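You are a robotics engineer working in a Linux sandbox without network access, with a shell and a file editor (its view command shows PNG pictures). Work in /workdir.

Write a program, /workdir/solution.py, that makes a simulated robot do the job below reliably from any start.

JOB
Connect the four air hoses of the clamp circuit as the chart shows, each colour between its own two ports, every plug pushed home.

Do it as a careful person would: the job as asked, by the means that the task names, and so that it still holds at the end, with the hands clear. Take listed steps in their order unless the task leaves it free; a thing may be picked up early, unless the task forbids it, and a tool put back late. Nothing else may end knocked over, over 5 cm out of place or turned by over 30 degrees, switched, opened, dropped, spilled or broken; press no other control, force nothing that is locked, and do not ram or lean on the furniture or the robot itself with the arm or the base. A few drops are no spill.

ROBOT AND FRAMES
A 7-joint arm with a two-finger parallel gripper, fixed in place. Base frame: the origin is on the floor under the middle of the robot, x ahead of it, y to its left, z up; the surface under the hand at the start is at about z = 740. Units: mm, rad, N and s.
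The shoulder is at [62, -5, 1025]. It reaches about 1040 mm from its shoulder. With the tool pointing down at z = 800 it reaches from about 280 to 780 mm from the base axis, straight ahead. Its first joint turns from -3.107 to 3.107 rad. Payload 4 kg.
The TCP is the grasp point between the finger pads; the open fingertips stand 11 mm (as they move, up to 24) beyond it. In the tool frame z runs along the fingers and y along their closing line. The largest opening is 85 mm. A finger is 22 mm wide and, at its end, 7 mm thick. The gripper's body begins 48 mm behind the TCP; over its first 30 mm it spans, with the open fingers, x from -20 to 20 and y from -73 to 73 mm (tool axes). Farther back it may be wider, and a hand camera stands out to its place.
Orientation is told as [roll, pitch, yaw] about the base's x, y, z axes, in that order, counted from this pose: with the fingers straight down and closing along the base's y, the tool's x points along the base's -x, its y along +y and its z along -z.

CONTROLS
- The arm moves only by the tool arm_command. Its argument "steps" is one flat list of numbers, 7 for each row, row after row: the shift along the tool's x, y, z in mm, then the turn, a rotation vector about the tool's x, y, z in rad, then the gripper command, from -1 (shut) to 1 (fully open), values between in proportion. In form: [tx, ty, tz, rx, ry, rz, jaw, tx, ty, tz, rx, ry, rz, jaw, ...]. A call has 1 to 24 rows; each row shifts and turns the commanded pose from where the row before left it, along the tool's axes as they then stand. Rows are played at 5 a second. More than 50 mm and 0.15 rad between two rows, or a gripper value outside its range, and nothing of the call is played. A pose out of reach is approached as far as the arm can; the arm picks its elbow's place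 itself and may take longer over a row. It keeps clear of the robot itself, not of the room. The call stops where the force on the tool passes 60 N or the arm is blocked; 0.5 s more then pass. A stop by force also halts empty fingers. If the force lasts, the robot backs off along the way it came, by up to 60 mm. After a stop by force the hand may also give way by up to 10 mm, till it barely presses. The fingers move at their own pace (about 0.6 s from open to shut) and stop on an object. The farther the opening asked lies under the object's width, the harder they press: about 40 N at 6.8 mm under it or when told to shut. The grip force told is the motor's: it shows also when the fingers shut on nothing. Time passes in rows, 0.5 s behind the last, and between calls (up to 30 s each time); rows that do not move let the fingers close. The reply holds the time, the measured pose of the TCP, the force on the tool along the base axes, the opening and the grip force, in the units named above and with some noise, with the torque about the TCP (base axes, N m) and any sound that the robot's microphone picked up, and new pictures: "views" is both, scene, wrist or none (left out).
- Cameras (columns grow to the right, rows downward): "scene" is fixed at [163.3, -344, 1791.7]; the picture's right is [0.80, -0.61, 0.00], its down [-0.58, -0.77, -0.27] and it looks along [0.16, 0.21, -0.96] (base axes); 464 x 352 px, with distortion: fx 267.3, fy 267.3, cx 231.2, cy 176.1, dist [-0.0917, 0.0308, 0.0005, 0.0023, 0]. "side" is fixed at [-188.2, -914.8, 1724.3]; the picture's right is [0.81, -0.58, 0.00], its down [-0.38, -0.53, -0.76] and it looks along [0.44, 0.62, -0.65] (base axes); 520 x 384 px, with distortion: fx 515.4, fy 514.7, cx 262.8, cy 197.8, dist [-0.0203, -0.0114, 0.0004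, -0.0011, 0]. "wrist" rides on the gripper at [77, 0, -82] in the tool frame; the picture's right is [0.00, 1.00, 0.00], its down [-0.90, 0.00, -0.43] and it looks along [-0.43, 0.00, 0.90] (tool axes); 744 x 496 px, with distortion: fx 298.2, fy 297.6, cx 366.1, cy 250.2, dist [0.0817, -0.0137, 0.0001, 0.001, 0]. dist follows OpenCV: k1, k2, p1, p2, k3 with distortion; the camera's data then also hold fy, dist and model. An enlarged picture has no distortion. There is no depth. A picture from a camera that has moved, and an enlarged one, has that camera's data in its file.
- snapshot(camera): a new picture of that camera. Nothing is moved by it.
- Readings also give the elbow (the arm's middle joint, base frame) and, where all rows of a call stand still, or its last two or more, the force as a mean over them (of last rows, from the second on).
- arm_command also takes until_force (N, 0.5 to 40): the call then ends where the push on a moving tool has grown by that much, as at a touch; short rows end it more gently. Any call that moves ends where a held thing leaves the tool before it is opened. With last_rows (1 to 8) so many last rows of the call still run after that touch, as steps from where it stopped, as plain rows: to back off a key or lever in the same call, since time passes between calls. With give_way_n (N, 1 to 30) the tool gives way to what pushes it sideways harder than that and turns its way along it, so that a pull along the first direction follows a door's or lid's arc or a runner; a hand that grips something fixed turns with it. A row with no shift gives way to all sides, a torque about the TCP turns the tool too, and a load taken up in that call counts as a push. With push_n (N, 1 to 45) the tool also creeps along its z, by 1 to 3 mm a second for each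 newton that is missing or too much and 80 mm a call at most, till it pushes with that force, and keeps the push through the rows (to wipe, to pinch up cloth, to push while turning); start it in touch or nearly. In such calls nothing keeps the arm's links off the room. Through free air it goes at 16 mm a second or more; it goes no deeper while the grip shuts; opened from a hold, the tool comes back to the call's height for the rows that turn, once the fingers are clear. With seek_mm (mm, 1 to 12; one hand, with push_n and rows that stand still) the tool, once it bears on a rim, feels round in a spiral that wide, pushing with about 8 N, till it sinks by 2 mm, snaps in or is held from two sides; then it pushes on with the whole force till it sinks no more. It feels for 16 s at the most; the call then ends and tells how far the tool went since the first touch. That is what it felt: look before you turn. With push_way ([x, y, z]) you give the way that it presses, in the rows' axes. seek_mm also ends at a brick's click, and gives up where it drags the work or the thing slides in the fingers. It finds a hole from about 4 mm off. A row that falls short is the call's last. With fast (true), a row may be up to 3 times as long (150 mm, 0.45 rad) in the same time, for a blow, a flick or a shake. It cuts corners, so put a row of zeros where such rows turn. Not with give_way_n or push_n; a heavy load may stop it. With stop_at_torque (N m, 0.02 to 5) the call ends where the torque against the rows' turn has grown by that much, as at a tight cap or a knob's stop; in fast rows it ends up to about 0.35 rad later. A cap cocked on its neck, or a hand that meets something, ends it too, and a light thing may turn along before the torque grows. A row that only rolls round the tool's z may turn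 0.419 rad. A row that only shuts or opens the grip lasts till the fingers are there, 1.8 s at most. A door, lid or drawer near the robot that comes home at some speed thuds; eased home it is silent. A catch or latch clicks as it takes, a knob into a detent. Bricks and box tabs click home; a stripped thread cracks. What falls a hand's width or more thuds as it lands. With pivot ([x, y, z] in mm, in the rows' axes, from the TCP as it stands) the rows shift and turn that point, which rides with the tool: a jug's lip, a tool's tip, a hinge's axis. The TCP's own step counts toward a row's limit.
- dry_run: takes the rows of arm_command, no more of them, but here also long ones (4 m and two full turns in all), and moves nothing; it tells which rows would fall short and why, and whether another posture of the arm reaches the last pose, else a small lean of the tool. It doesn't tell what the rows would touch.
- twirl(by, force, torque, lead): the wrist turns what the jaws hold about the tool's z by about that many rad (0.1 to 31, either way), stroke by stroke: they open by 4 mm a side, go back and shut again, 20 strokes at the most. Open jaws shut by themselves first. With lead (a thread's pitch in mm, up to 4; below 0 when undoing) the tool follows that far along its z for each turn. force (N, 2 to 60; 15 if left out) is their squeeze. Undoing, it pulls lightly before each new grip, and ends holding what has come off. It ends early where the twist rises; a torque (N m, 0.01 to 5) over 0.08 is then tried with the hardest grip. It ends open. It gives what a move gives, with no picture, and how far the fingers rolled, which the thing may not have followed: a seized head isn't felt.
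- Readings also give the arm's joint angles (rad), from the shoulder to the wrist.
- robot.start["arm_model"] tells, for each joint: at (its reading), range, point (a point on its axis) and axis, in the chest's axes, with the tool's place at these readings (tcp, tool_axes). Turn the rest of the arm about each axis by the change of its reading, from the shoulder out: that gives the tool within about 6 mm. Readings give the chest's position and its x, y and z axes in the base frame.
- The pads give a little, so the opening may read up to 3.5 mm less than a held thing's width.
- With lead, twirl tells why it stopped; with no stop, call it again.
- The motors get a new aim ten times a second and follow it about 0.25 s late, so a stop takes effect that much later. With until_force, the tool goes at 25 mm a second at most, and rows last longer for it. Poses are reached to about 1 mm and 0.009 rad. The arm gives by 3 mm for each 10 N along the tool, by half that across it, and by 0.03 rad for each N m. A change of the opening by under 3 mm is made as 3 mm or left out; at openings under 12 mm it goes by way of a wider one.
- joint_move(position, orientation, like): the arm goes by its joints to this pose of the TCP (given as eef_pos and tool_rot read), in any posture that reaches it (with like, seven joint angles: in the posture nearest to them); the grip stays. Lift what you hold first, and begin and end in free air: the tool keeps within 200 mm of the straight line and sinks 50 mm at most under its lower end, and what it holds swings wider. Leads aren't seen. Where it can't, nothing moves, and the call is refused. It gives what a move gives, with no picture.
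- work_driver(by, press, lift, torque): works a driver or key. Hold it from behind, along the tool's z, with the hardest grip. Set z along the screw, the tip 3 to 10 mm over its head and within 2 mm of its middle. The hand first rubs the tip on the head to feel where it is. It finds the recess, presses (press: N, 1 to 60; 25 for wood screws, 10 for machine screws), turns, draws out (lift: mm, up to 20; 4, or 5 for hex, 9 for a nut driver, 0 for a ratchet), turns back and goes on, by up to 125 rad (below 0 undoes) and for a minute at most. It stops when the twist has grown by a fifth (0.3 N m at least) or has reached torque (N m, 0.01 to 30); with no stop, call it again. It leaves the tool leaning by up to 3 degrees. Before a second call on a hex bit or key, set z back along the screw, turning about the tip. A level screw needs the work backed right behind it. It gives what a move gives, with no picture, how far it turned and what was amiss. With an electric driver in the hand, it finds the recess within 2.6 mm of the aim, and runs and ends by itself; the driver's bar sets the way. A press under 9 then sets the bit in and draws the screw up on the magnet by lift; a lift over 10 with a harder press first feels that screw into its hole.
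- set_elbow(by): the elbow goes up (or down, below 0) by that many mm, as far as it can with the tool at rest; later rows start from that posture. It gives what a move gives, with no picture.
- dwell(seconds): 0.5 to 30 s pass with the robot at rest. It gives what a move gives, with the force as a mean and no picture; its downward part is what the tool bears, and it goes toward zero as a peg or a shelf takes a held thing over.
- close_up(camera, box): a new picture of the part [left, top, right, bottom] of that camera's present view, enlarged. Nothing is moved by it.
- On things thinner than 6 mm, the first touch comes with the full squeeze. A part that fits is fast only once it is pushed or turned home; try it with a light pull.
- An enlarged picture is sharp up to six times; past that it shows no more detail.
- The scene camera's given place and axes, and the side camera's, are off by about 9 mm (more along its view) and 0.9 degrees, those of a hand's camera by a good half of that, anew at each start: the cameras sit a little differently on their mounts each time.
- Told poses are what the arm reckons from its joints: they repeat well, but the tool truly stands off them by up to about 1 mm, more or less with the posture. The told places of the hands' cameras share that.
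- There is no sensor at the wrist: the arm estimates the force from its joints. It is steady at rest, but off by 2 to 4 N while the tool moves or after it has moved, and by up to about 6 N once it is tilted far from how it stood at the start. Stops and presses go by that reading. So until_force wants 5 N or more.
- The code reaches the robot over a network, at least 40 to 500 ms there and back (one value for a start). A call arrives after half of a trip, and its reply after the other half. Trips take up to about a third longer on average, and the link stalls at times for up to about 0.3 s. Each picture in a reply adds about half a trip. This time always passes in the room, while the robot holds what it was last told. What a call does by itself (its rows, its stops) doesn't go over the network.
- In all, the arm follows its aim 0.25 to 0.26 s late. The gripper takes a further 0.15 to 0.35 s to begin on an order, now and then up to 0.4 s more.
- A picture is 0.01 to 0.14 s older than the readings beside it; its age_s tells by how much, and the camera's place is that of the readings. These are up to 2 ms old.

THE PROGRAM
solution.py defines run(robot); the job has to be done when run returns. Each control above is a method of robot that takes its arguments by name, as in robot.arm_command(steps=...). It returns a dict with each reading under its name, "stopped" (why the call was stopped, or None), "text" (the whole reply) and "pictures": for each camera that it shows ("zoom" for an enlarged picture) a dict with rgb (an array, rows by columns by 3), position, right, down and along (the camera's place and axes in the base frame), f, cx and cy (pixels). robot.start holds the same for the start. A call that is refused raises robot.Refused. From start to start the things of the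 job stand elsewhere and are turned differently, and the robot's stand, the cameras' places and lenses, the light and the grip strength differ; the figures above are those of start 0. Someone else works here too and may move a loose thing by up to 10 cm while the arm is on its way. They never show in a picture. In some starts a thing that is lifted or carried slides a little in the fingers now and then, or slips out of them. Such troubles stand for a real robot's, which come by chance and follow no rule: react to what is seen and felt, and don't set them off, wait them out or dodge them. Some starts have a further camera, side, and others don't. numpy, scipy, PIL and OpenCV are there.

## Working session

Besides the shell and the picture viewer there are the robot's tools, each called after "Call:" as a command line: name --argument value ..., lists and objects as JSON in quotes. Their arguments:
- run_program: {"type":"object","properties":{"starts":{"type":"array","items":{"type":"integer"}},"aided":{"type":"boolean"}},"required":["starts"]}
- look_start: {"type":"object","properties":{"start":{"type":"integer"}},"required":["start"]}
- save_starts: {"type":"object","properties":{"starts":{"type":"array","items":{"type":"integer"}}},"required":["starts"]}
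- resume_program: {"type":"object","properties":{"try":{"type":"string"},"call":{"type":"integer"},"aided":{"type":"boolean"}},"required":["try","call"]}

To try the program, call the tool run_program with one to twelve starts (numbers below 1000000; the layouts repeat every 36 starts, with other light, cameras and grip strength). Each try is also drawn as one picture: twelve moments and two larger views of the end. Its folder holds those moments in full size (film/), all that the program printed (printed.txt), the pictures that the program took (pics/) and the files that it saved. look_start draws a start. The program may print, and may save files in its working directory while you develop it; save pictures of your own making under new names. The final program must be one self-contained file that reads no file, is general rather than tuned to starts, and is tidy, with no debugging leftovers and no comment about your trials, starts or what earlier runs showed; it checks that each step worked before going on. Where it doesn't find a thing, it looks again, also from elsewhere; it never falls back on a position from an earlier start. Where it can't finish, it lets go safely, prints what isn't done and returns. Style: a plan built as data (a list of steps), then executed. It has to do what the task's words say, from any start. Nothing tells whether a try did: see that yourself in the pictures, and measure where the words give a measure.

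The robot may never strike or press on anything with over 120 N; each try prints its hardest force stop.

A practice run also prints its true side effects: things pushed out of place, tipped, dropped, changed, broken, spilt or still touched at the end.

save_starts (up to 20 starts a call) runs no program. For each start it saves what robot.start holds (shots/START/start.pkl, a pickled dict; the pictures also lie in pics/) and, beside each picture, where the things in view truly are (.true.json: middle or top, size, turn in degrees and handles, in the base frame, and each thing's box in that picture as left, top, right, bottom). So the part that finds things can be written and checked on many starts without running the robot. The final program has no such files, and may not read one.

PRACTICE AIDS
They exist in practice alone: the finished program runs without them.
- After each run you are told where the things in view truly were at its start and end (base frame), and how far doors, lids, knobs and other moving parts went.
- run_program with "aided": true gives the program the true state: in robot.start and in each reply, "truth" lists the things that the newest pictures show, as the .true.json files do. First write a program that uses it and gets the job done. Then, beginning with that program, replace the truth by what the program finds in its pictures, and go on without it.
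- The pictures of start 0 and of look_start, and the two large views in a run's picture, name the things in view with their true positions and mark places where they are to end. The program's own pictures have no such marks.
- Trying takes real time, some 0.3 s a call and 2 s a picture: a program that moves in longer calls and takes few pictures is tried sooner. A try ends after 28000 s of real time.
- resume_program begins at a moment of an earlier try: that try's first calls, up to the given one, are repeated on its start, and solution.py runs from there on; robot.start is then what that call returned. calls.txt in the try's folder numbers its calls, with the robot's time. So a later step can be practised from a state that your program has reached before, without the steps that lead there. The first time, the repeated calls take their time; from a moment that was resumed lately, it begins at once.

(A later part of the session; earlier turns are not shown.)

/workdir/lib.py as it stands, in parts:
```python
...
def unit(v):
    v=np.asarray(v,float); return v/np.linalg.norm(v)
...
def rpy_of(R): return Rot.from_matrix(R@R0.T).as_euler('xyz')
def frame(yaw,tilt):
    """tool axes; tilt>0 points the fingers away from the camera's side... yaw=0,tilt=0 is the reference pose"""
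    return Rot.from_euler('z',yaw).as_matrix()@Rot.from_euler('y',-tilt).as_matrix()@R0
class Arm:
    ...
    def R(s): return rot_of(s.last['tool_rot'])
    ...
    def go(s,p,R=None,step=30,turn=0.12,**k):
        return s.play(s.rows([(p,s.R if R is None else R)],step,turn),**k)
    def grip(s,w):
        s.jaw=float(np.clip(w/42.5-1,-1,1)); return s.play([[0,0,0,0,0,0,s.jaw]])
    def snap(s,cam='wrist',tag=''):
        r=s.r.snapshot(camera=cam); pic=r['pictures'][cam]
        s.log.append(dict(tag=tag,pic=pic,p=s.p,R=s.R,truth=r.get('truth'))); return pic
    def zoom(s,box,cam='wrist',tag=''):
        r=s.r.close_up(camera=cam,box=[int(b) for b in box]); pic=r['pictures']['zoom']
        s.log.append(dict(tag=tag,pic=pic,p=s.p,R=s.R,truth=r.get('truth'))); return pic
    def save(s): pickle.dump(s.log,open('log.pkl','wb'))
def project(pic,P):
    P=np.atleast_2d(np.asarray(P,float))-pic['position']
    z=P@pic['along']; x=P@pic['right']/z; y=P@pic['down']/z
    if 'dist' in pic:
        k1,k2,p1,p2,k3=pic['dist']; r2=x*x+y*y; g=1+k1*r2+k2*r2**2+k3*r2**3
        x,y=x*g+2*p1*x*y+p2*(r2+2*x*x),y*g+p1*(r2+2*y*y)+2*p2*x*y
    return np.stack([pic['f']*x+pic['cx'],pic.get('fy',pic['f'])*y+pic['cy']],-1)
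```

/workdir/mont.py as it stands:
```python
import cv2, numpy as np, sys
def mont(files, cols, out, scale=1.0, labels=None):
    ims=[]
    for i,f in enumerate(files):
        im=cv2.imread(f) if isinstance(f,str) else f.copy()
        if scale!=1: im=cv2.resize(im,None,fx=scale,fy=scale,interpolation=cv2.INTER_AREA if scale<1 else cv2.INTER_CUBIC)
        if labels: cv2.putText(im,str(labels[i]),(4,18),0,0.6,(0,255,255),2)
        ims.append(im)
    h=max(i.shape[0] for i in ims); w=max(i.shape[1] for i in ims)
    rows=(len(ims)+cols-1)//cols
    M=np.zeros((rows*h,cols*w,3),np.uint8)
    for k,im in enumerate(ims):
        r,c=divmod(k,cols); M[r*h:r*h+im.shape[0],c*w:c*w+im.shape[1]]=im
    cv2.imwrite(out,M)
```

View /workdir/v/side.png

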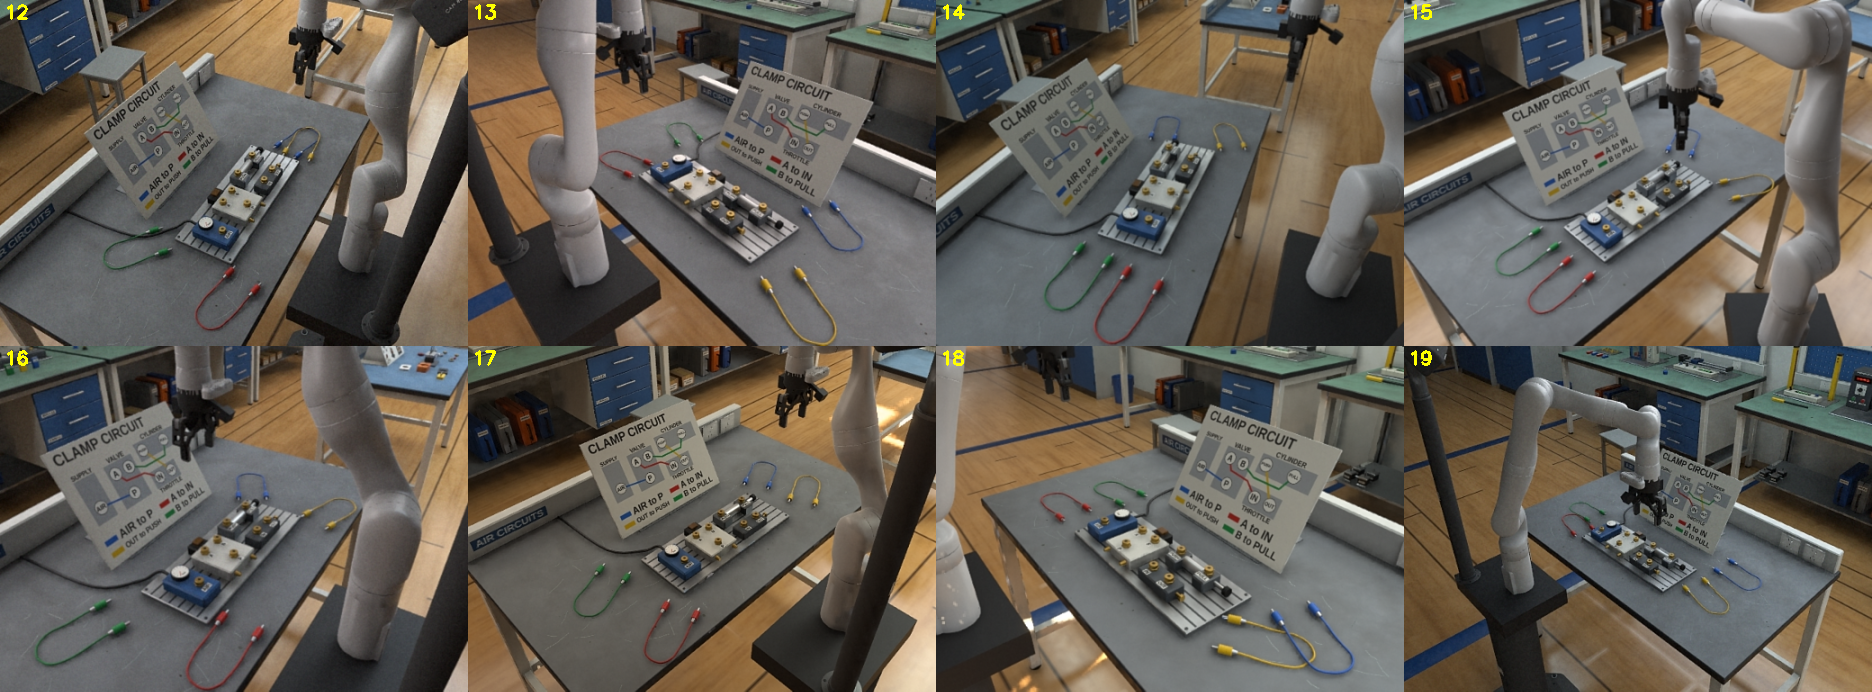

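Call:
run_program --starts '[0]' --aided true

```text
start 0: the program ran to its end; ended at 29 s after 18 calls; force stops 0; side effects: none; picture: runs/003_start0/film.png
truly, at the start (base frame, mm): blue air hose middle [669.0, -470.0, 743.0]; blue hose plug middle [587.0, -402.0, 747.0], turned 123.0 degrees; blue hose plug middle [661.0, -364.0, 747.0], turned 114.0 degrees; red air hose middle [301.0, 282.0, 743.0]; red hose plug middle [312.0, 176.0, 747.0], turned 126.0 degrees; red hose plug middle [385.0, 217.0, 747.0], turned 120.0 degrees; yellow air hose middle [414.0, -473.0, 743.0]; yellow hose plug middle [441.0, -370.0, 747.0], turned 53.0 degrees; yellow hose plug middle [507.0, -422.0, 747.0], turned 40.0 degrees; green air hose middle [501.0, 257.0, 743.0]; green hose plug middle [442.0, 168.0, 747.0], turned 69.0 degrees; green hose plug middle [525.0, 154.0, 747.0], turned 60.0 degrees
truly, at the end (base frame, mm): blue air hose middle [669.0, -470.0, 743.0]; blue hose plug middle [587.0, -402.0, 747.0], turned 123.0 degrees; blue hose plug middle [661.0, -364.0, 747.0], turned 114.0 degrees; red air hose middle [301.0, 282.0, 743.0]; red hose plug middle [312.0, 176.0, 747.0], turned 126.0 degrees; red hose plug middle [385.0, 217.0, 747.0], turned 120.0 degrees; yellow air hose middle [414.0, -473.0, 743.0]; yellow hose plug middle [441.0, -370.0, 747.0], turned 53.0 degrees; yellow hose plug middle [507.0, -422.0, 747.0], turned 40.0 degrees; green air hose middle [501.0, 257.0, 743.0]; green hose plug middle [442.0, 168.0, 747.0], turned 69.0 degrees; green hose plug middle [525.0, 154.0, 747.0], turned 60.0 degrees
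]}, {'name': 'red hose plug', 'centre': [385.0, 217.0, 747.0], 'size': [15.0, 15.0, 49.0], 'yaw': 120.0, 'tilt': 90, 'foot_top_z': [740.0, 755.0]}, {'name': 'yellow air hose', 'centre': [414.0, -473.0, 743.0], 'corners': [[426.0, -389.0, 747.0], [364.0, -487.0, 742.0], [408.0, -528.0, 742.0], [492.0, -441.0, 747.0]], 'top_z': 747.0}, {'name': 'yellow hose plug', 'centre': [441.0, -370.0, 747.0], 'size': [15.0, 15.0, 49.0], 'yaw': 53.0, 'tilt': 90, 'foot_top_z': [740.0, 755.0]}, {'name': 'yellow hose plug', 'centre': [507.0, -422.0, 747.0], 'size': [15.0, 15.0, 49.0], 'yaw': 40.0, 'tilt': 90, 'foot_top_z': [740.0, 755.0]}, {'name': 'green air hose', 'centre': [501.0, 257.0, 743.0], 'corners': [[477.0, 306.0, 742.0], [447.0, 193.0, 747.0], [529.0, 178.0, 747.0], [539.0, 294.0, 742.0]], 'top_z': 747.0}, {'name': 'green hose plug', 'centre': [442.0, 168.0, 747.0], 'size': [15.0, 15.0, 49.0], 'yaw': 69.0, 'tilt': 90, 'foot_top_z': [740.0, 755.0]}, {'name': 'green hose plug', 'centre': [525.0, 154.0, 747.0], 'size': [15.0, 15.0, 49.0], 'yaw': 60.0, 'tilt': 90, 'foot_top_z': [740.0, 755.0]}], 'pictures': {'scene': {'position': array([ 163.3, -344. , 1791.7]), 'right': array([ 0.7951, -0.6064,  0.    ]), 'down': array([-0.5844, -0.7663, -0.2671]), 'along': array([ 0.1619,  0.2123, -0.9637]), 'f': 267.3, 'cx': 231.2, 'cy': 176.1, 'fy': 267.3, 'dist': array([-0.0917,  0.0308,  0.0005,  0.0023,  0.    ]), 'model': 'radial', 'age_s': 0.138, 'rgb': array([[[ 94,  75,  47],
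        [ 92,  71,  44],
        [ 90,  69,  40],
        ...,
        [ 55,  52,  41],
        [ 53,  49,  36],
        [ 53,  45,  33]],

       [[ 90,  69,  42],
        [ 95,  73,  45],
        [ 96,  74,  44],
        ...,
        [ 43,  40,  32],
        [ 52,  47,  36],
        [ 51,  46,  34]],

       [[ 92,  70,  42],
        [ 95,  73,  44],
        [ 95,  73,  44],
        ...,
        [ 34,  33,  28],
        [ 38,  35,  28],
        [ 49,  44,  36]],

       ...,

       [[126, 124, 112],
        [117, 113, 102],
        [103, 101,  89],
        ...,
        [138, 117,  94],
        [142, 125, 103],
        [149, 132, 113]],

       [[ 75,  74,  63],
        [ 52,  50,  40],
        [ 51,  48,  39],
        ...,
        [130, 107,  81],
        [136, 117,  93],
        [141, 122, 103]],

       [[ 49,  49,  40],
        [ 52,  50,  41],
        [ 55,  50,  43],
        ...,
        [125, 101,  73],
        [131, 112,  86],
        [135, 117,  96]]], shape=(352, 464, 3), dtype=uint8)}}}
```

```bash
cd /workdir; ls runs/003_start0 runs/003_start0/*/; head -c 2500 runs/003_start0/printed.txt; grep -n "^{'position" runs/003_start0/printed.txt; cat runs/003_start0/calls.txt | head -30 | cut -c1-200
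python3 -c "
from mont import *
import glob
f=sorted(glob.glob('runs/003_start0/pics/*wrist.png'))[-8:]+sorted(glob.glob('runs/003_start0/pics/*zoom*.png'))
print(f)
mont([f[i] for i in (0,1,2,3,6,8)],2,'v/a.png',1)
"
```

```text
runs/003_start0:
calls.txt
film
film.png
log.pkl
pics
printed.txt
solution.py

runs/003_start0/film/:
00_0s.png
01_6s.png
02_6s.png
03_11s.png
04_11s.png
05_19s.png
06_19s.png
07_27s.png
08_27s.png
09_29s.png
10_29s.png
11_29s.png

runs/003_start0/pics/:
000_scene.json
000_scene.png
000_side.json
000_side.png
000_wrist.json
000_wrist.png
002_wrist.json
002_wrist.png
005_wrist.json
005_wrist.png
007_wrist.json
007_wrist.png
010_wrist.json
010_wrist.png
012_wrist.json
012_wrist.png
015_wrist.json
015_wrist.png
017_wrist.json
017_wrist.png
020_wrist.json
020_wrist.png
021_zoom.json
021_zoom.png
022_scene.json
022_scene.png
/workdir/runs/003_start0 ['.link', 'solution.py', 'printed.txt', 'pics']
dict_keys(['stopped', 'text', 'time_s', 'eef_pos', 'tool_rot', 'contact_force', 'moment', 'grip_width', 'gripper_force', 'joint angles', 'elbow', 'chest position', 'chest axes', 'truth', 'pictures', 'arm_model'])
time_s: 3.1
eef_pos: [439.9, -50.6, 1000.2]
tool_rot: [-0.002, 0.297, 0.0]
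contact_force: [0.4, 2.1, -0.6]
moment: [-0.12, -0.01, 0.0]
grip_width: 85.1
gripper_force: 0.0
joint angles: [-0.414, 0.485, -0.476, 1.477, 0.202, 1.531, 3.056]
elbow: [235.0, -83.0, 1398.1]
joints allow a turn about the tool's z of: [6.283, -0.698]
chest position: [0.0, 0.2, 1025.0]
chest axes: [[1.0, -0.0001, 0.0], [0.0001, 1.0, 0.0], [0.0, 0.0, 1.0]]
time_s: 5.6
eef_pos: [439.5, -49.3, 900.2]
tool_rot: [0.003, 0.304, 0.003]
contact_force: [-1.2, 2.0, -0.6]
moment: [-0.03, -0.14, 0.03]
grip_width: 85.1
gripper_force: 0.1
joint angles: [-0.515, 0.654, -0.651, 1.634, 0.363, 1.3, 2.897]
elbow: [277.1, -130.9, 1361.0]
joints allow a turn about the tool's z of: [6.283, -0.873]
chest position: [0.0, 0.2, 1025.0]
chest axes: [[1.0, 0.0, 0.0], [0.0, 1.0, 0.0], [0.0, 0.0, 1.0]]
time_s: 8.2
eef_pos: [471.0, 59.3, 859.1]
tool_rot: [0.0, 0.303, 0.002]
contact_force: [1.2, 1.4, 0.1]
moment: [-0.05, 0.07, 0.02]
grip_width: 85.1
gripper_force: 0.0
joint angles: [-0.26, 0.778, -0.639, 1.562, 0.365, 1.246, 2.674]
elbow: [341.0, -81.1, 1326.9]
joints allow a turn about the tool's z of: [6.283, -1.047]
chest position: [0.0, 0.2, 1025.0]
chest axes: [[1.0, 0.0, 0.0], [0.0, 1.0, 0.0], [0.0, 0.0, 1.0]]
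time_s: 11.2
eef_pos: [468.5, -129.6, 861.2]
tool_rot: [0.003, 0.299, -0.006]
contact_force: [0.7, 2.2, -0.5]
moment: [-0.13, 0.18, 0.03]
grip_width: 85.1
gripper_force: 0.1
joint angles: [-0.668, 0.82, -0.728, 1.522, 0.532, 1.325, 2.948]
elbow: [294.8, -194.0, 1315.1]
joints allow a turn about the tool's z of: [6.283, -0.698]
chest position: [0.0, 0.2, 1025.0]
chest axes: [[1.0, 0.0, 0.0], [0.0, 1.0, 0.0], [0.0, 0.0, 1.0]]
time_s: 14.4
eef_pos: [430.6, -50.2, 879.8]
tool_rot: [-0.003, -0.002, 0.803]
contact_force: [0.9, 1.8, 1.0]
moment: [-0.26, 0.08, -0.05]
grip_width: 85.1
gripper_force: 0.1
joint angles: [-0.974, 0.991, -1.532, 1.97, 1.044, 1.325, 3.025]
elbow: [245.9, -294.8, 1260.1]
joints allow a turn about the tool's z of: [6.283, -0.175]
chest position: [0.0, 0.2, 1025.0]
chest axes: [[1.0, 0.0, 0.0], [0.0, 1.0, 0.0], [0.0, 0.0, 1.0]]
time_s: 18.8
eef_pos: [431.1, -49.7, 879.5]
tool_rot: [-0.003, -0.005, -0.801]
c87:{'position': array([420.5, 168. , 930. ]), 'right': array([-0.0027,  1.    ,  0.003 ]), 'down': array([0.9893, 0.0022, 0.1455]), 'along': array([ 0.1455,  0.0033, -0.9893]), 'f': 1241.4, 'cx': 376.7, 'cy': 288.1, 'age_s': 0.127} (500, 744, 3)
1 3.1 s arm_command
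2 3.6 s snapshot
3 5.6 s arm_command
4 6.0 s snapshot
5 8.2 s arm_command
6 8.6 s snapshot
7 11.2 s arm_command
8 11.6 s snapshot
9 14.4 s arm_command
10 14.8 s snapshot
11 18.8 s arm_command
12 19.3 s snapshot
13 22.7 s arm_command
14 23.2 s snapshot
15 26.7 s arm_command
16 27.2 s snapshot
17 27.9 s close_up
18 28.6 s snapshot
['runs/003_start0/pics/002_wrist.png', 'runs/003_start0/pics/005_wrist.png', 'runs/003_start0/pics/007_wrist.png', 'runs/003_start0/pics/010_wrist.png', 'runs/003_start0/pics/012_wrist.png', 'runs/003_start0/pics/015_wrist.png', 'runs/003_start0/pics/017_wrist.png', 'runs/003_start0/pics/020_wrist.png', 'runs/003_start0/pics/021_zoom.png']
```

View /workdir/v/a.png

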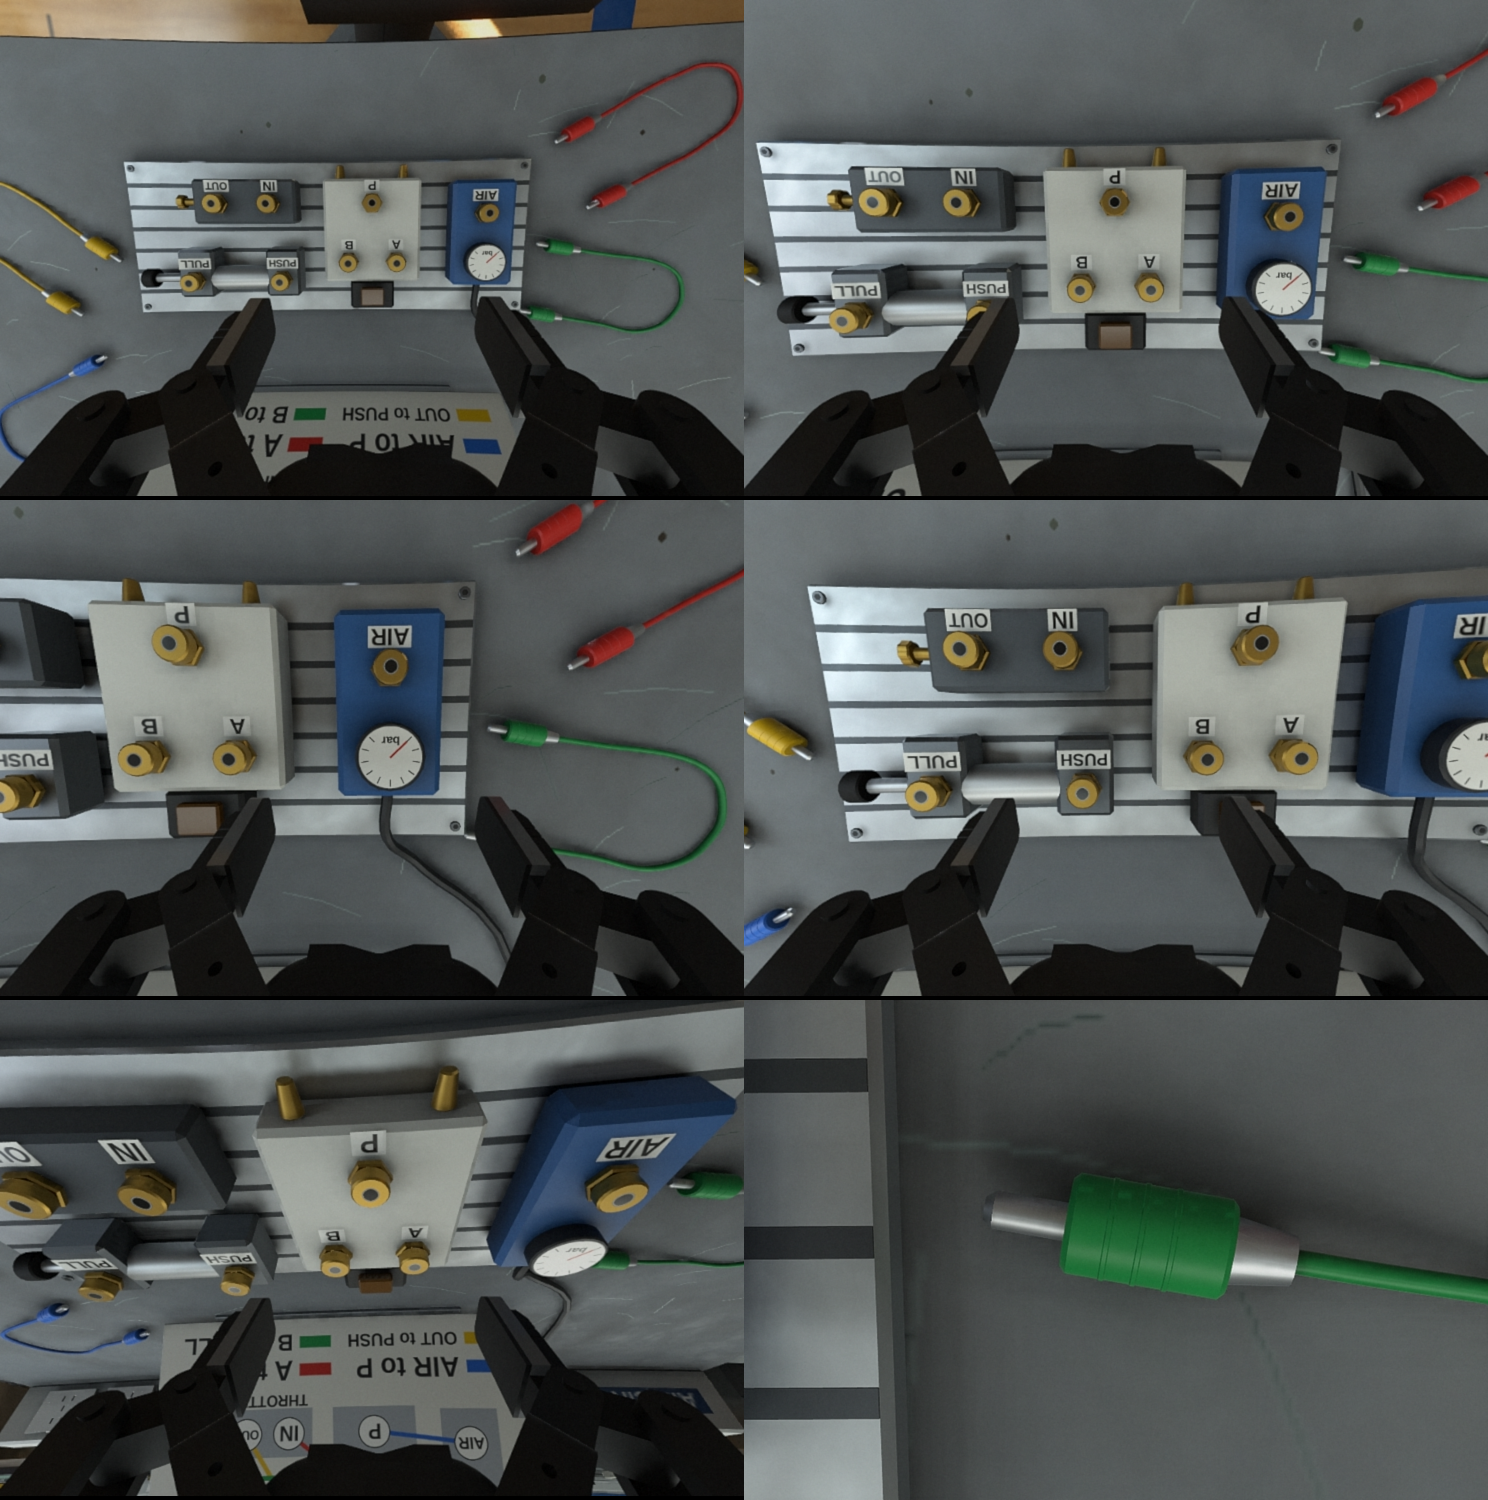

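```bash
cd /workdir; cat > geo1.py <<'E'
from lib import *
from scipy.optimize import least_squares
from scipy import ndimage as ndi
L=pickle.load(open('runs/003_start0/log.pkl','rb'))
def holes(pic):
    rgb=pic['rgb'].astype(np.float32)
    big=cv2.resize(rgb,None,fx=3,fy=3,interpolation=cv2.INTER_CUBIC)
    r,g,b=big[...,0],big[...,1],big[...,2]
    m=((r-b)>0.35*r)&(g>0.55*r)&(g<0.95*r)&(r>50)
    f=ndi.binary_fill_holes(m)&~m
    lab,n=ndi.label(f); out=[]
    for i,sl in enumerate(ndi.find_objects(lab)):
        a=(lab[sl]==i+1)
        if a.sum()<40 or a.sum()>4000: continue
        y,x=np.nonzero(a); out.append(((x.mean()+sl[1].start-1)/3,(y.mean()+sl[0].start-1)/3,np.sqrt(a.sum()/np.pi)/3))
    return np.array(out)
def ray(pic,u):
    K=np.array([[pic['f'],0,pic['cx']],[0,pic.get('fy',pic['f']),pic['cy']],[0,0,1]])
    n=cv2.undistortPoints(np.array(u,float).reshape(-1,1,2),K,pic.get('dist',np.zeros(5))).reshape(-1,2)
    return n[:,:1]*pic['right']+n[:,1:]*pic['down']+pic['along']
names=dict(AIR=(489,213),P=(372,203),A=(396,263),B=(347,263),IN=(266,203),OUT=(211,203),PUSH=(280,282),PULL=(189,283))
p0=L[0]['pic']
X={}
for k,u in names.items():
    d=ray(p0,u)[0]; X[k]=p0['position']+d*(800-p0['position'][2])/d[2]
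H=[holes(l['pic']) for l in L[:8]]
keys=list(X); P=np.array([X[k] for k in keys])
def cam(l,c):
    pic=dict(l['pic']); R=l['R']; Q=R@Rot.from_rotvec(c[3:]).as_matrix()@R.T
    pic['position']=pic['position']+R@c[:3]
    for k in('right','down','along'): pic[k]=Q@pic[k]
    return pic
c=np.zeros(6)
for it,th in enumerate([25,12,4]):
    obs=[]
    for i,l in enumerate(L[:8]):
        U=project(cam(l,c),P)
        for j,u in enumerate(U):
            d=np.linalg.norm(H[i][:,:2]-u,axis=1)
            if d.min()<th: obs.append((i,j,H[i][d.argmin()]))
    def res(x):
        cams=[cam(l,x[:6]) for l in L[:8]]; Pp=x[6:].reshape(-1,3)
        return np.concatenate([project(cams[i],Pp[j])[0]-u[:2] for i,j,u in obs]+[x[:3]/50,x[3:6]/0.1])
    s=least_squares(res,np.r_[c,P.ravel()],loss='soft_l1',f_scale=0.5); c=s.x[:6]; P=s.x[6:].reshape(-1,3)
    print(len(obs),np.sqrt(np.mean(s.fun**2)),c.round(4))
for k,p in zip(keys,P): print(k,p.round(1))
print([round(u[2]*((P[j]-cam(L[i],c)['position'])@L[i]['pic']['along'])/298*2,1) for i,j,u in obs])
print(np.round(s.fun[:-6].reshape(-1,2),1).tolist())
for l in L[:8]:
    pic=l['pic'];print((l['R'].T@(pic['position']-l['p'])).round(2),(l['R'].T@pic['along']).round(4),(l['R'].T@pic['right']).round(4))
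pickle.dump((c,dict(zip(keys,P))),open('cal0.pkl','wb'))
E
python3 geo1.py
```

```text
46 0.1368347391732259 [ 9.51200e-01 -1.25380e+00 -1.14022e+01  5.90000e-03  2.50000e-03
  1.13000e-02]
47 0.14810323963903266 [ 9.81600e-01 -1.21990e+00 -1.12844e+01  5.80000e-03  2.20000e-03
  1.18000e-02]
47 0.14810323963903266 [ 9.81600e-01 -1.21990e+00 -1.12844e+01  5.80000e-03  2.20000e-03
  1.18000e-02]
AIR [400.   69.7 798.3]
P [388.1 -50.3 798.2]
A [452.  -24.3 798.2]
B [452.1 -76.3 798.2]
IN [ 388.2 -160.2  798.4]
OUT [ 388.3 -215.2  798.3]
PUSH [ 472.1 -150.2  798.4]
PULL [ 472.1 -245.   798.7]
[np.float64(7.1), np.float64(7.7), np.float64(6.0), np.float64(5.6), np.float64(6.7), np.float64(7.9), np.float64(7.1), np.float64(7.0), np.float64(8.8), np.float64(8.8), np.float64(8.4), np.float64(8.3), np.float64(8.8), np.float64(9.4), np.float64(9.1), np.float64(8.8), np.float64(9.3), np.float64(8.5), np.float64(8.8), np.float64(9.3), np.float64(8.9), np.float64(8.5), np.float64(8.9), np.float64(9.1), np.float64(8.5), np.float64(8.7), np.float64(8.7), np.float64(7.7), np.float64(8.2), np.float64(10.0), np.float64(8.7), np.float64(10.2), np.float64(8.5), np.float64(8.2), np.float64(7.9), np.float64(7.9), np.float64(8.4), np.float64(7.2), np.float64(8.2), np.float64(8.1), np.float64(7.2), np.float64(6.5), np.float64(6.5), np.float64(7.9), np.float64(8.4), np.float64(6.9), np.float64(9.2)]
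[[0.4, 0.1], [0.0, -0.1], [0.3, -0.1], [0.1, -0.0], [-0.5, -0.1], [-0.1, 0.1], [0.0, -0.0], [0.0, 0.0], [0.1, -0.1], [0.2, 0.0], [0.1, -0.1], [0.1, -0.1], [0.3, 0.1], [0.1, 0.2], [0.1, 0.1], [0.2, -0.1], [-0.0, 0.1], [0.1, 0.1], [-0.0, 0.2], [0.3, 0.0], [0.1, 0.0], [0.2, -0.0], [0.3, -0.1], [0.2, -0.0], [0.2, -0.0], [-0.1, -0.1], [-0.1, -0.1], [-0.1, -0.0], [-0.1, -0.1], [-0.2, 0.1], [-0.1, 0.0], [-0.1, 0.1], [-0.1, 0.1], [-0.1, 0.0], [-0.1, 0.0], [0.1, -0.0], [0.1, -0.0], [0.0, -0.1], [-0.0, 0.0], [-0.4, 0.3], [-0.2, -0.1], [-0.3, 0.0], [-0.2, -0.1], [-0.2, -0.0], [-0.2, 0.0], [-0.2, -0.1], [0.2, -0.4]]
[ 77.35  -0.16 -80.17] [-0.4317 -0.0024  0.902 ] [-4.0e-04  1.0e+00  2.6e-03]
[ 77.14  -0.61 -80.19] [-0.4328 -0.0024  0.9015] [-0.0017  1.      0.0018]
[ 78.07  -0.7  -80.47] [-4.318e-01  4.000e-04  9.020e-01] [-9.e-04  1.e+00 -9.e-04]
[ 77.41   0.14 -80.36] [-0.4319 -0.005   0.9019] [8.0e-04 1.0e+00 5.9e-03]
[ 76.85  -0.23 -80.55] [-0.4282 -0.0029  0.9037] [-0.003   1.      0.0017]
[ 77.45  -0.82 -80.39] [-4.320e-01 -4.000e-04  9.018e-01] [0.0016 1.     0.0011]
[ 77.27  -0.82 -80.22] [-4.299e-01 -6.000e-04  9.029e-01] [5.000e-04 9.999e-01 9.000e-04]
[ 77.15  -0.65 -80.19] [-0.4296 -0.0017  0.903 ] [5.e-04 1.e+00 2.e-03]
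```

View /workdir/runs/003_start0/film.png

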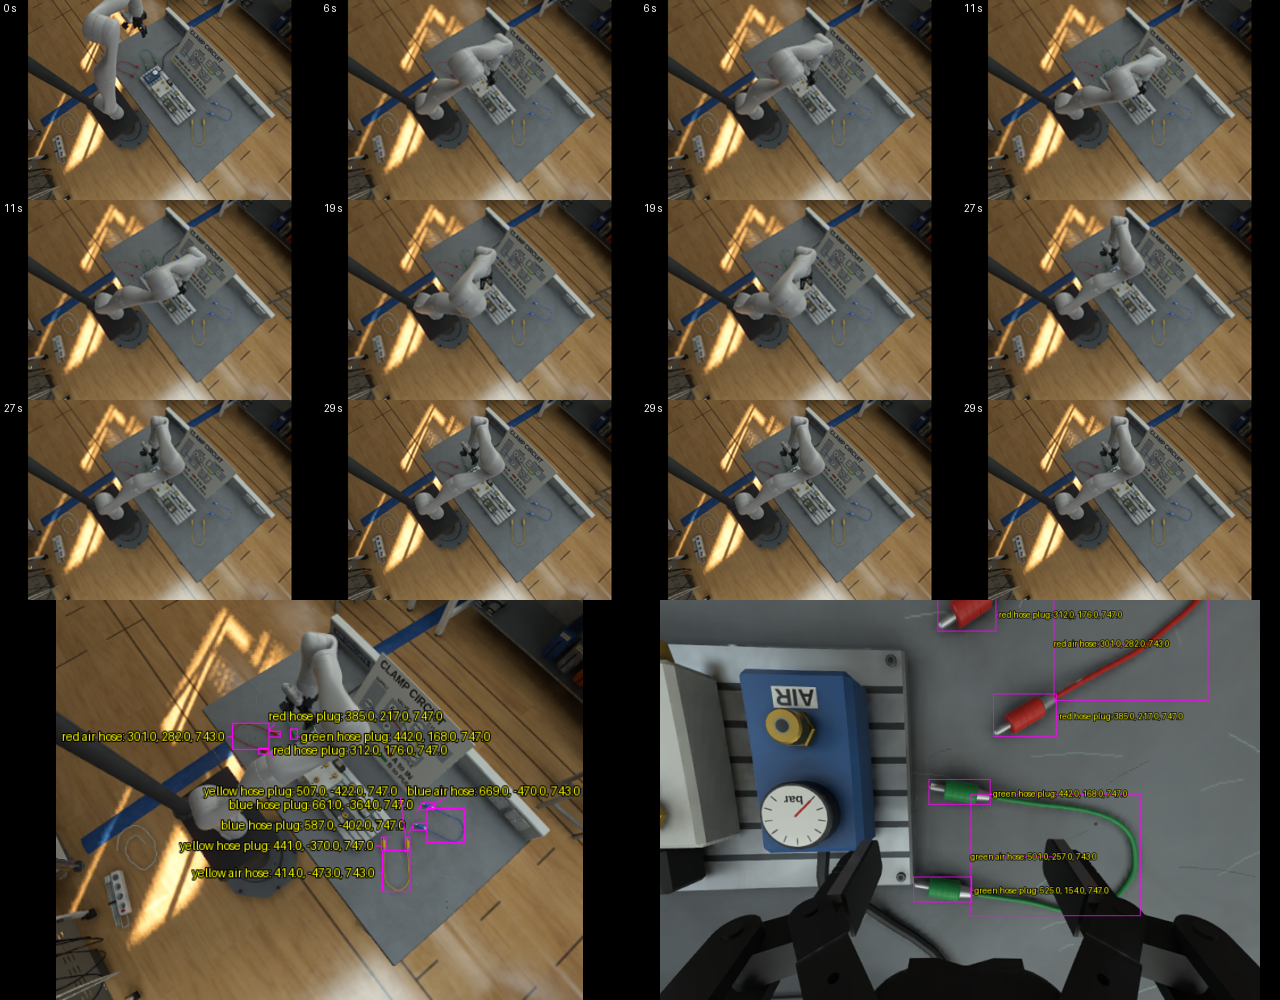

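```bash
cd /workdir; python3 - <<'E'
import re
s=open('lib.py').read()
s=s.replace("""        r=s.r.snapshot(camera=cam); pic=r['pictures'][cam]
""","""        r=s.r.snapshot(camera=cam); pic=r['pictures'][cam]
        if 'eef_pos' in r: s.last=r
""").replace("""pic=r['pictures']['zoom']
""","""pic=r['pictures']['zoom']
        if 'eef_pos' in r: s.last=r
""")
open('lib.py','w').write(s)
E
cp lib.py solution.py
cat >> solution.py <<'E'
def run(robot):
    a=Arm(robot)
    sc=robot.start['pictures']['scene']
    p=np.array([300,-350,950.])
    d=p-sc['position']; yaw=np.arctan2(d[1],d[0])-np.pi/2
    print(yaw)
    def shot():
        u=project(sc,a.p+[0,0,90])[0]
        a.zoom([u[0]-110,u[1]-130,u[0]+110,u[1]+130],'scene')
    a.go(p,frame(yaw,0)); a.grip(15); shot()
    print(robot.snapshot(camera='wrist')['text'])
    a.go(p,frame(yaw-np.pi/2,0)); shot(); a.snap()
    a.grip(35); shot(); a.snap()
    a.grip(0); a.snap()
    print(a.last['text'])
    a.save()
E
```

```text
(no output)
```

Call:
run_program --starts '[5]'

```text
start 5: the program crashed; ended at 9 s after 3 calls; force stops 0; side effects: none; picture: runs/004_start5/film.png
truly, at the start (base frame, mm): blue air hose middle [594.0, -403.0, 743.0]; blue hose plug middle [565.0, -300.0, 747.0], turned 87.0 degrees; blue hose plug middle [649.0, -312.0, 747.0], turned 79.0 degrees; red air hose middle [425.0, 431.0, 743.0]; red hose plug middle [385.0, 332.0, 747.0], turned 99.0 degrees; red hose plug middle [469.0, 334.0, 747.0], turned 92.0 degrees; yellow air hose middle [307.0, -359.0, 743.0]; yellow hose plug middle [325.0, -253.0, 747.0], turned 58.0 degrees; yellow hose plug middle [395.0, -299.0, 747.0], turned 46.0 degrees; green air hose middle [630.0, 402.0, 743.0]; green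 hose plug middle [580.0, 307.0, 747.0], turned 76.0 degrees; green hose plug middle [664.0, 301.0, 747.0], turned 105.0 degrees
truly, at the end (base frame, mm): blue air hose middle [594.0, -403.0, 743.0]; blue hose plug middle [565.0, -300.0, 747.0], turned 87.0 degrees; blue hose plug middle [649.0, -312.0, 747.0], turned 79.0 degrees; red air hose middle [425.0, 431.0, 743.0]; red hose plug middle [385.0, 332.0, 747.0], turned 99.0 degrees; red hose plug middle [469.0, 334.0, 747.0], turned 92.0 degrees; yellow air hose middle [307.0, -359.0, 743.0]; yellow hose plug middle [325.0, -253.0, 747.0], turned 58.0 degrees; yellow hose plug middle [395.0, -299.0, 747.0], turned 46.0 degrees; green air hose middle [630.0, 402.0, 743.0]; green hose plug middle [580.0, 307.0, 747.0], turned 76.0 degrees; green hose plug middle [664.0, 301.0, 747.0], turned 105.0 degrees
-0.09775993645734249
Traceback (most recent call last):
  File "solution.py", line 63, in run
    a.go(p,frame(yaw,0)); a.grip(15); shot()
                                      ~~~~^^
  File "solution.py", line 62, in shot
    a.zoom([u[0]-110,u[1]-130,u[0]+110,u[1]+130],'scene')
    ~~~~~~^^^^^^^^^^^^^^^^^^^^^^^^^^^^^^^^^^^^^^^^^^^^^^^
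  File "solution.py", line 43, in zoom
    r=s.r.close_up(camera=cam,box=[int(b) for b in box]); pic=r['pictures']['zoom']
Refused: -32 is not a number from 0 to 352
```

```bash
cd /workdir; python3 - <<'E'
for f in ('lib.py','solution.py'):
    s=open(f).read()
    s=s.replace("""        r=s.r.close_up(camera=cam,box=[int(b) for b in box])""","""        h,w=s.r.start['pictures'][cam]['rgb'].shape[:2]; box=np.clip(box,0,[w,h,w,h])
        r=s.r.close_up(camera=cam,box=[int(b) for b in box])""").replace("[300,-350,950.]","[300,-350,880.]")
    open(f,'w').write(s)
E
```

```text
(no output)
```

Call:
run_program --starts '[5]' --aided true

```text
start 5: the program ran to its end; ended at 21 s after 12 calls; force stops 0; side effects: none; picture: runs/005_start5/film.png
truly, at the start (base frame, mm): blue air hose middle [594.0, -403.0, 743.0]; blue hose plug middle [565.0, -300.0, 747.0], turned 87.0 degrees; blue hose plug middle [649.0, -312.0, 747.0], turned 79.0 degrees; red air hose middle [425.0, 431.0, 743.0]; red hose plug middle [385.0, 332.0, 747.0], turned 99.0 degrees; red hose plug middle [469.0, 334.0, 747.0], turned 92.0 degrees; yellow air hose middle [307.0, -359.0, 743.0]; yellow hose plug middle [325.0, -253.0, 747.0], turned 58.0 degrees; yellow hose plug middle [395.0, -299.0, 747.0], turned 46.0 degrees; green air hose middle [630.0, 402.0, 743.0]; green hose plug middle [580.0, 307.0, 747.0], turned 76.0 degrees; green hose plug middle [664.0, 301.0, 747.0], turned 105.0 degrees
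truly, at the end (base frame, mm): blue air hose middle [594.0, -403.0, 743.0]; blue hose plug middle [565.0, -300.0, 747.0], turned 87.0 degrees; blue hose plug middle [649.0, -312.0, 747.0], turned 79.0 degrees; red air hose middle [425.0, 431.0, 743.0]; red hose plug middle [385.0, 332.0, 747.0], turned 99.0 degrees; red hose plug middle [469.0, 334.0, 747.0], turned 92.0 degrees; yellow air hose middle [307.0, -359.0, 743.0]; yellow hose plug middle [325.0, -253.0, 747.0], turned 58.0 degrees; yellow hose plug middle [395.0, -299.0, 747.0], turned 46.0 degrees; green air hose middle [630.0, 402.0, 743.0]; green hose plug middle [580.0, 307.0, 747.0], turned 76.0 degrees; green hose plug middle [664.0, 301.0, 747.0], turned 105.0 degrees
-0.09775993645734249
taken
time_s: 20.7
eef_pos: [300.3, -350.4, 880.9]
tool_rot: [0.005, -0.002, -1.665]
contact_force: [-0.6, -0.9, -0.1]
mean force: [-0.57, -0.87, -0.11]
moment: [0.19, -0.19, 0.04]
grip_width: 0.0
gripper_force: 31.5
joint angles: [-1.733, 0.977, -1.419, 1.808, 1.014, 1.309, 1.522]
elbow: [-6.1, -339.1, 1265.1]
joints allow a turn about the tool's z of: [6.283, -1.745]
chest position: [-0.0, -0.1, 1024.8]
chest axes: [[1.0, 0.0, 0.0], [0.0, 1.0, 0.0], [0.0, 0.0, 1.0]]
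```

```bash
cd /workdir; cat > g2.py <<'E'
from lib import *
from mont import mont
L=pickle.load(open('runs/005_start5/log.pkl','rb'))
Z=[l for l in L if 'dist' not in l['pic']]
ims=[]
for l,ax in zip(Z[:2],(0,1)):
    s=3.0
    xs=np.arange(-130,130,1/s); zs=np.arange(-260,50,1/s)
    X,Zz=np.meshgrid(xs,zs); P=np.zeros(X.shape+(3,)); P[...,ax]=X; P[...,2]=Zz
    W=P.reshape(-1,3)@l['R'].T+l['p']
    u=project(l['pic'],W).reshape(*X.shape,2).astype(np.float32)
    im=cv2.remap(l['pic']['rgb'],u[...,0],u[...,1],cv2.INTER_CUBIC)
    im=(255*(im/255.)**0.6).astype(np.uint8)[...,::-1].copy()
    for x in range(-120,130,20): cv2.line(im,(int((x+130)*s),0),(int((x+130)*s),2000),(0,255,255) if x==0 else (160,160,0),1); cv2.putText(im,str(x),(int((x+130)*s),12),0,.4,(0,0,255),1)
    for z in range(-240,50,20): cv2.line(im,(0,int((z+260)*s)),(2000,int((z+260)*s)),(0,255,255) if z==0 else (160,160,0),1); cv2.putText(im,str(z),(0,int((z+260)*s)),0,.4,(0,0,255),1)
    ims.append(im)
mont(ims,2,'v/a.png')
E
python3 g2.py
```

```text
(no output)
```

View /workdir/v/a.png

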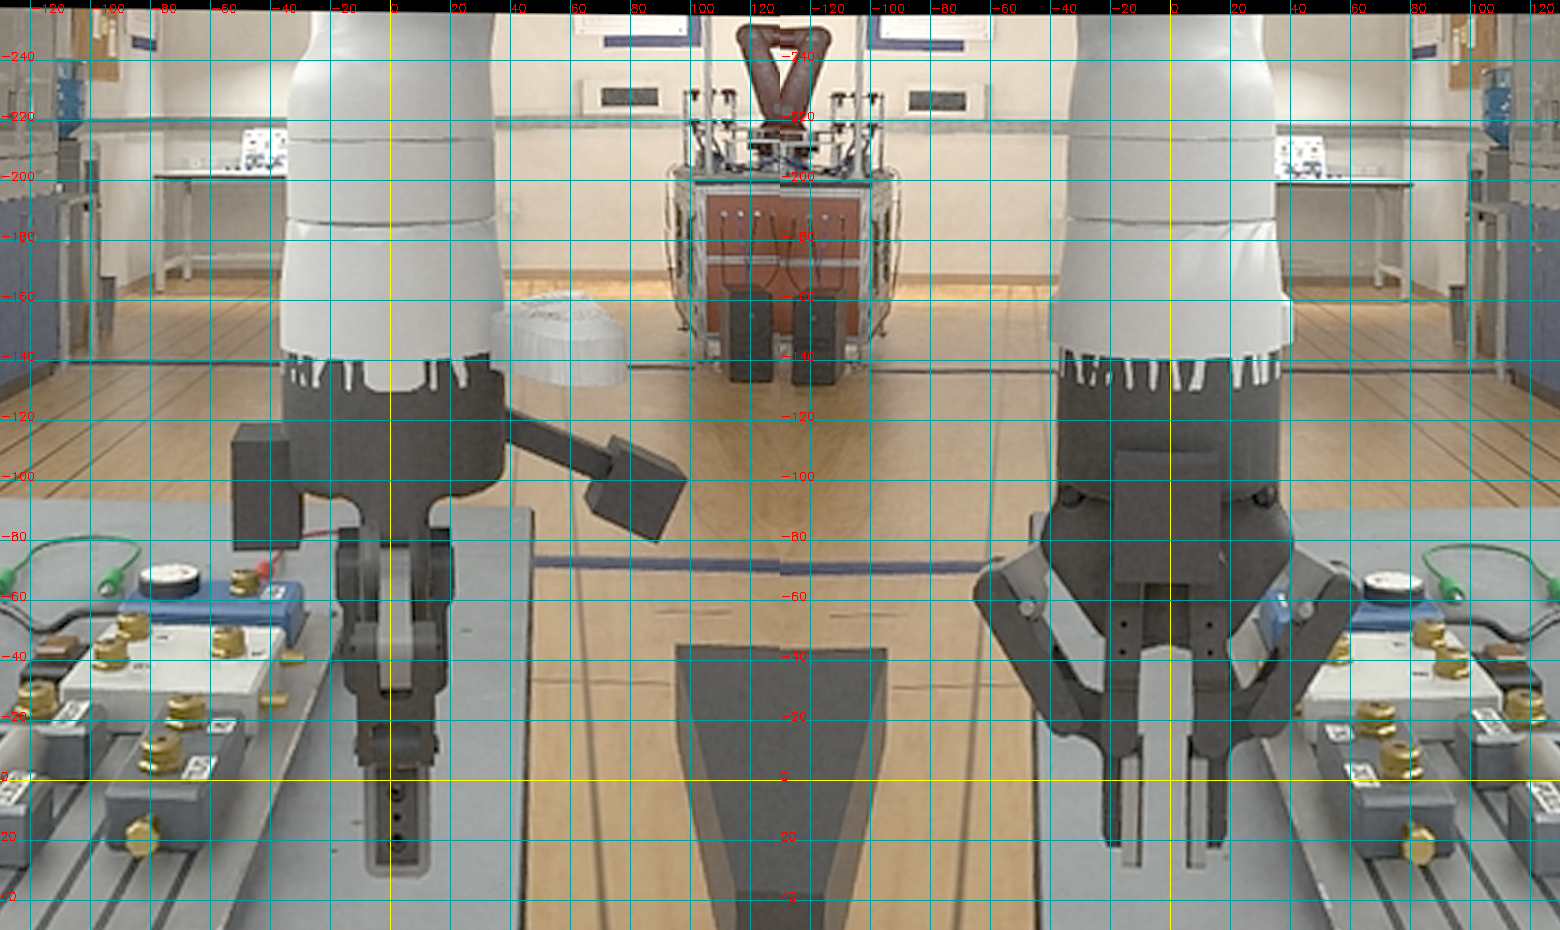

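```bash
cd /workdir; cat >> lib.py <<'E'
def skew(w): return np.array([[0,-w[2],w[1]],[w[2],0,-w[0]],[-w[1],w[0],0]])
class Kin:
    def __init__(s,start):
        m=start['arm_model']; C=np.array(start['chest axes'],float).T; o=np.array(start['chest position'],float)
        s.at=np.array(m['at']); s.lim=np.array(m['range'])
        s.pt=np.array(m['point'])@C.T+o; s.ax=np.array([unit(a) for a in m['axis']])@C.T
        s.tcp=C@m['tcp']+o; s.R=Rot.from_matrix(C@np.array(m['tool_axes']).T).as_matrix()
        s.K=[skew(a) for a in s.ax]; s.K2=[k@k for k in s.K]
    def fk(s,q):
        R=np.eye(3); t=np.zeros(3); P=np.empty((7,3)); A=np.empty((7,3))
        for i,d in enumerate(q-s.at):
            P[i]=R@s.pt[i]+t; A[i]=R@s.ax[i]
            R=R@(np.eye(3)+np.sin(d)*s.K[i]+(1-np.cos(d))*s.K2[i]); t=P[i]-R@s.pt[i]
        return R@s.tcp+t,R@s.R,P,A
    def ik(s,p,R,q,n=60):
        q=np.array(q,float)
        for it in range(n):
            x,Q,P,A=s.fk(q)
            e=np.r_[(p-x)/300,Rot.from_matrix(R@Q.T).as_rotvec()]
            J=np.vstack([np.cross(A,x-P).T/300,A.T])
            Ji=J.T@np.linalg.inv(J@J.T+1e-4*np.eye(6))
            g=np.zeros(7); g[2]=-0.5*q[2]
            dq=Ji@e+(np.eye(7)-Ji@J)@g
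            m=np.abs(dq).max(); q+=dq*min(1,0.4/max(m,1e-9))
            if m<2e-3: break
        q=(q+np.pi)%(2*np.pi)-np.pi
        return q,np.linalg.norm(e)
def grasp_frame(axis,alpha,up=(0,0,1)):
    """tool axes such that the plug's axis (to its tip) is cos a * z + sin a * x; x towards up"""
    a=unit(axis); n=unit(np.array(up,float)-a*np.dot(up,a))
    z=np.cos(alpha)*a-np.sin(alpha)*n; x=np.sin(alpha)*a+np.cos(alpha)*n
    return np.stack([x,np.cross(z,x),z],1)
E
cat > k1.py <<'E'
from lib import *
np.set_printoptions(precision=2,suppress=True,linewidth=150)
s=pickle.load(open('shots/0/start.pkl','rb')); K=Kin(s)
x,R,P,A=K.fk(np.array([-0.974, 0.991, -1.532, 1.97, 1.044, 1.325, 3.025])); print(x,rpy_of(R))
for name,c,yaw in [('g1',[442,168,747],-111),('r',[312,176,747],-54),('y',[441,-370,747],53),('b',[661,-364,747],114)]:
  for al in (45,30):
    a=np.array([np.cos(np.radians(yaw)),np.sin(np.radians(yaw)),0]); R=grasp_frame(a,np.radians(al))
    print(name,al,*K.ik(np.array(c)-16*R[:,2],R,[0,.5,0,1.4,0,1.3,0]))
for az in range(0,360,30):
    h=np.array([np.cos(np.radians(az)),np.sin(np.radians(az)),0]); R=grasp_frame([0,0,-1],np.radians(35),h)
    print('body az',az,*K.ik(np.array([452,-76,811])-16*R[:,2],R,[0,.5,0,1.4,0,1.3,0]))
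E
python3 k1.py
```

```text
[431.06 -50.05 880.28] [-0.01 -0.    0.8 ]
g1 45 [ 0.69  1.14  0.01  1.23  0.35  1.5  -2.78] 2.52045370175709e-06
g1 30 [ 0.73  1.35  0.    0.94  0.42  1.82 -2.77] 2.2713971130794843e-06
r 45 [ 1.26  0.9   0.01  2.08  0.82  0.89 -2.96] 3.94201180792781e-06
r 30 [ 1.36  1.08  0.01  1.93  0.79  1.13 -3.03] 4.349428876461455e-06
y 45 [-1.16  1.14 -0.01  1.22 -0.68  1.31  2.45] 4.023233982779084e-06
y 30 [-1.23  1.32 -0.01  1.03 -0.8   1.56  2.5 ] 2.7255098152023665e-06
b 45 [-0.71  1.46 -0.11  0.37 -0.16  2.    2.69] 0.5653018425446871
b 30 [-0.79  1.84  0.05 -0.4  -0.53  2.47  2.44] 0.70186338420445
body az 0 [-0.13  0.94  0.    1.31  0.07  1.5   0.11] 2.195738816831469e-06
body az 30 [0.03 0.88 0.   1.44 0.28 1.38 0.36] 4.908554509014198e-05
body az 60 [ 0.17  0.78 -0.01  1.68  0.51  1.15  0.55] 3.5456170096846933e-06
body az 90 [ 0.27  0.67 -0.    1.99  0.82  0.86  0.63] 0.001527942448361451
body az 120 [0.28 0.57 0.   2.3  1.41 0.6  0.49] 2.3842555301937237e-06
body az 150 [ 0.07  0.52 -0.01  2.55  2.47  0.55  0.09] 1.808651819999097e-06
body az 180 [-0.35  0.51  0.01  2.59 -2.75  0.58 -0.03] 1.71580587657007e-06
body az 210 [-0.64  0.55 -0.    2.38 -1.66  0.55 -0.38] 1.559547747410638e-06
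body az 240 [-0.67  0.64  0.01  2.07 -0.94  0.79 -0.62] 4.041220747383333e-06
body az 270 [-0.59  0.75  0.01  1.76 -0.58  1.08 -0.58] 3.725412623191101e-06
body az 300 [-0.45  0.86  0.01  1.5  -0.34  1.33 -0.41] 3.2784300591632467e-06
body az 330 [-0.3   0.93  0.    1.33 -0.13  1.48 -0.17] 2.2306868007032792e-06
```

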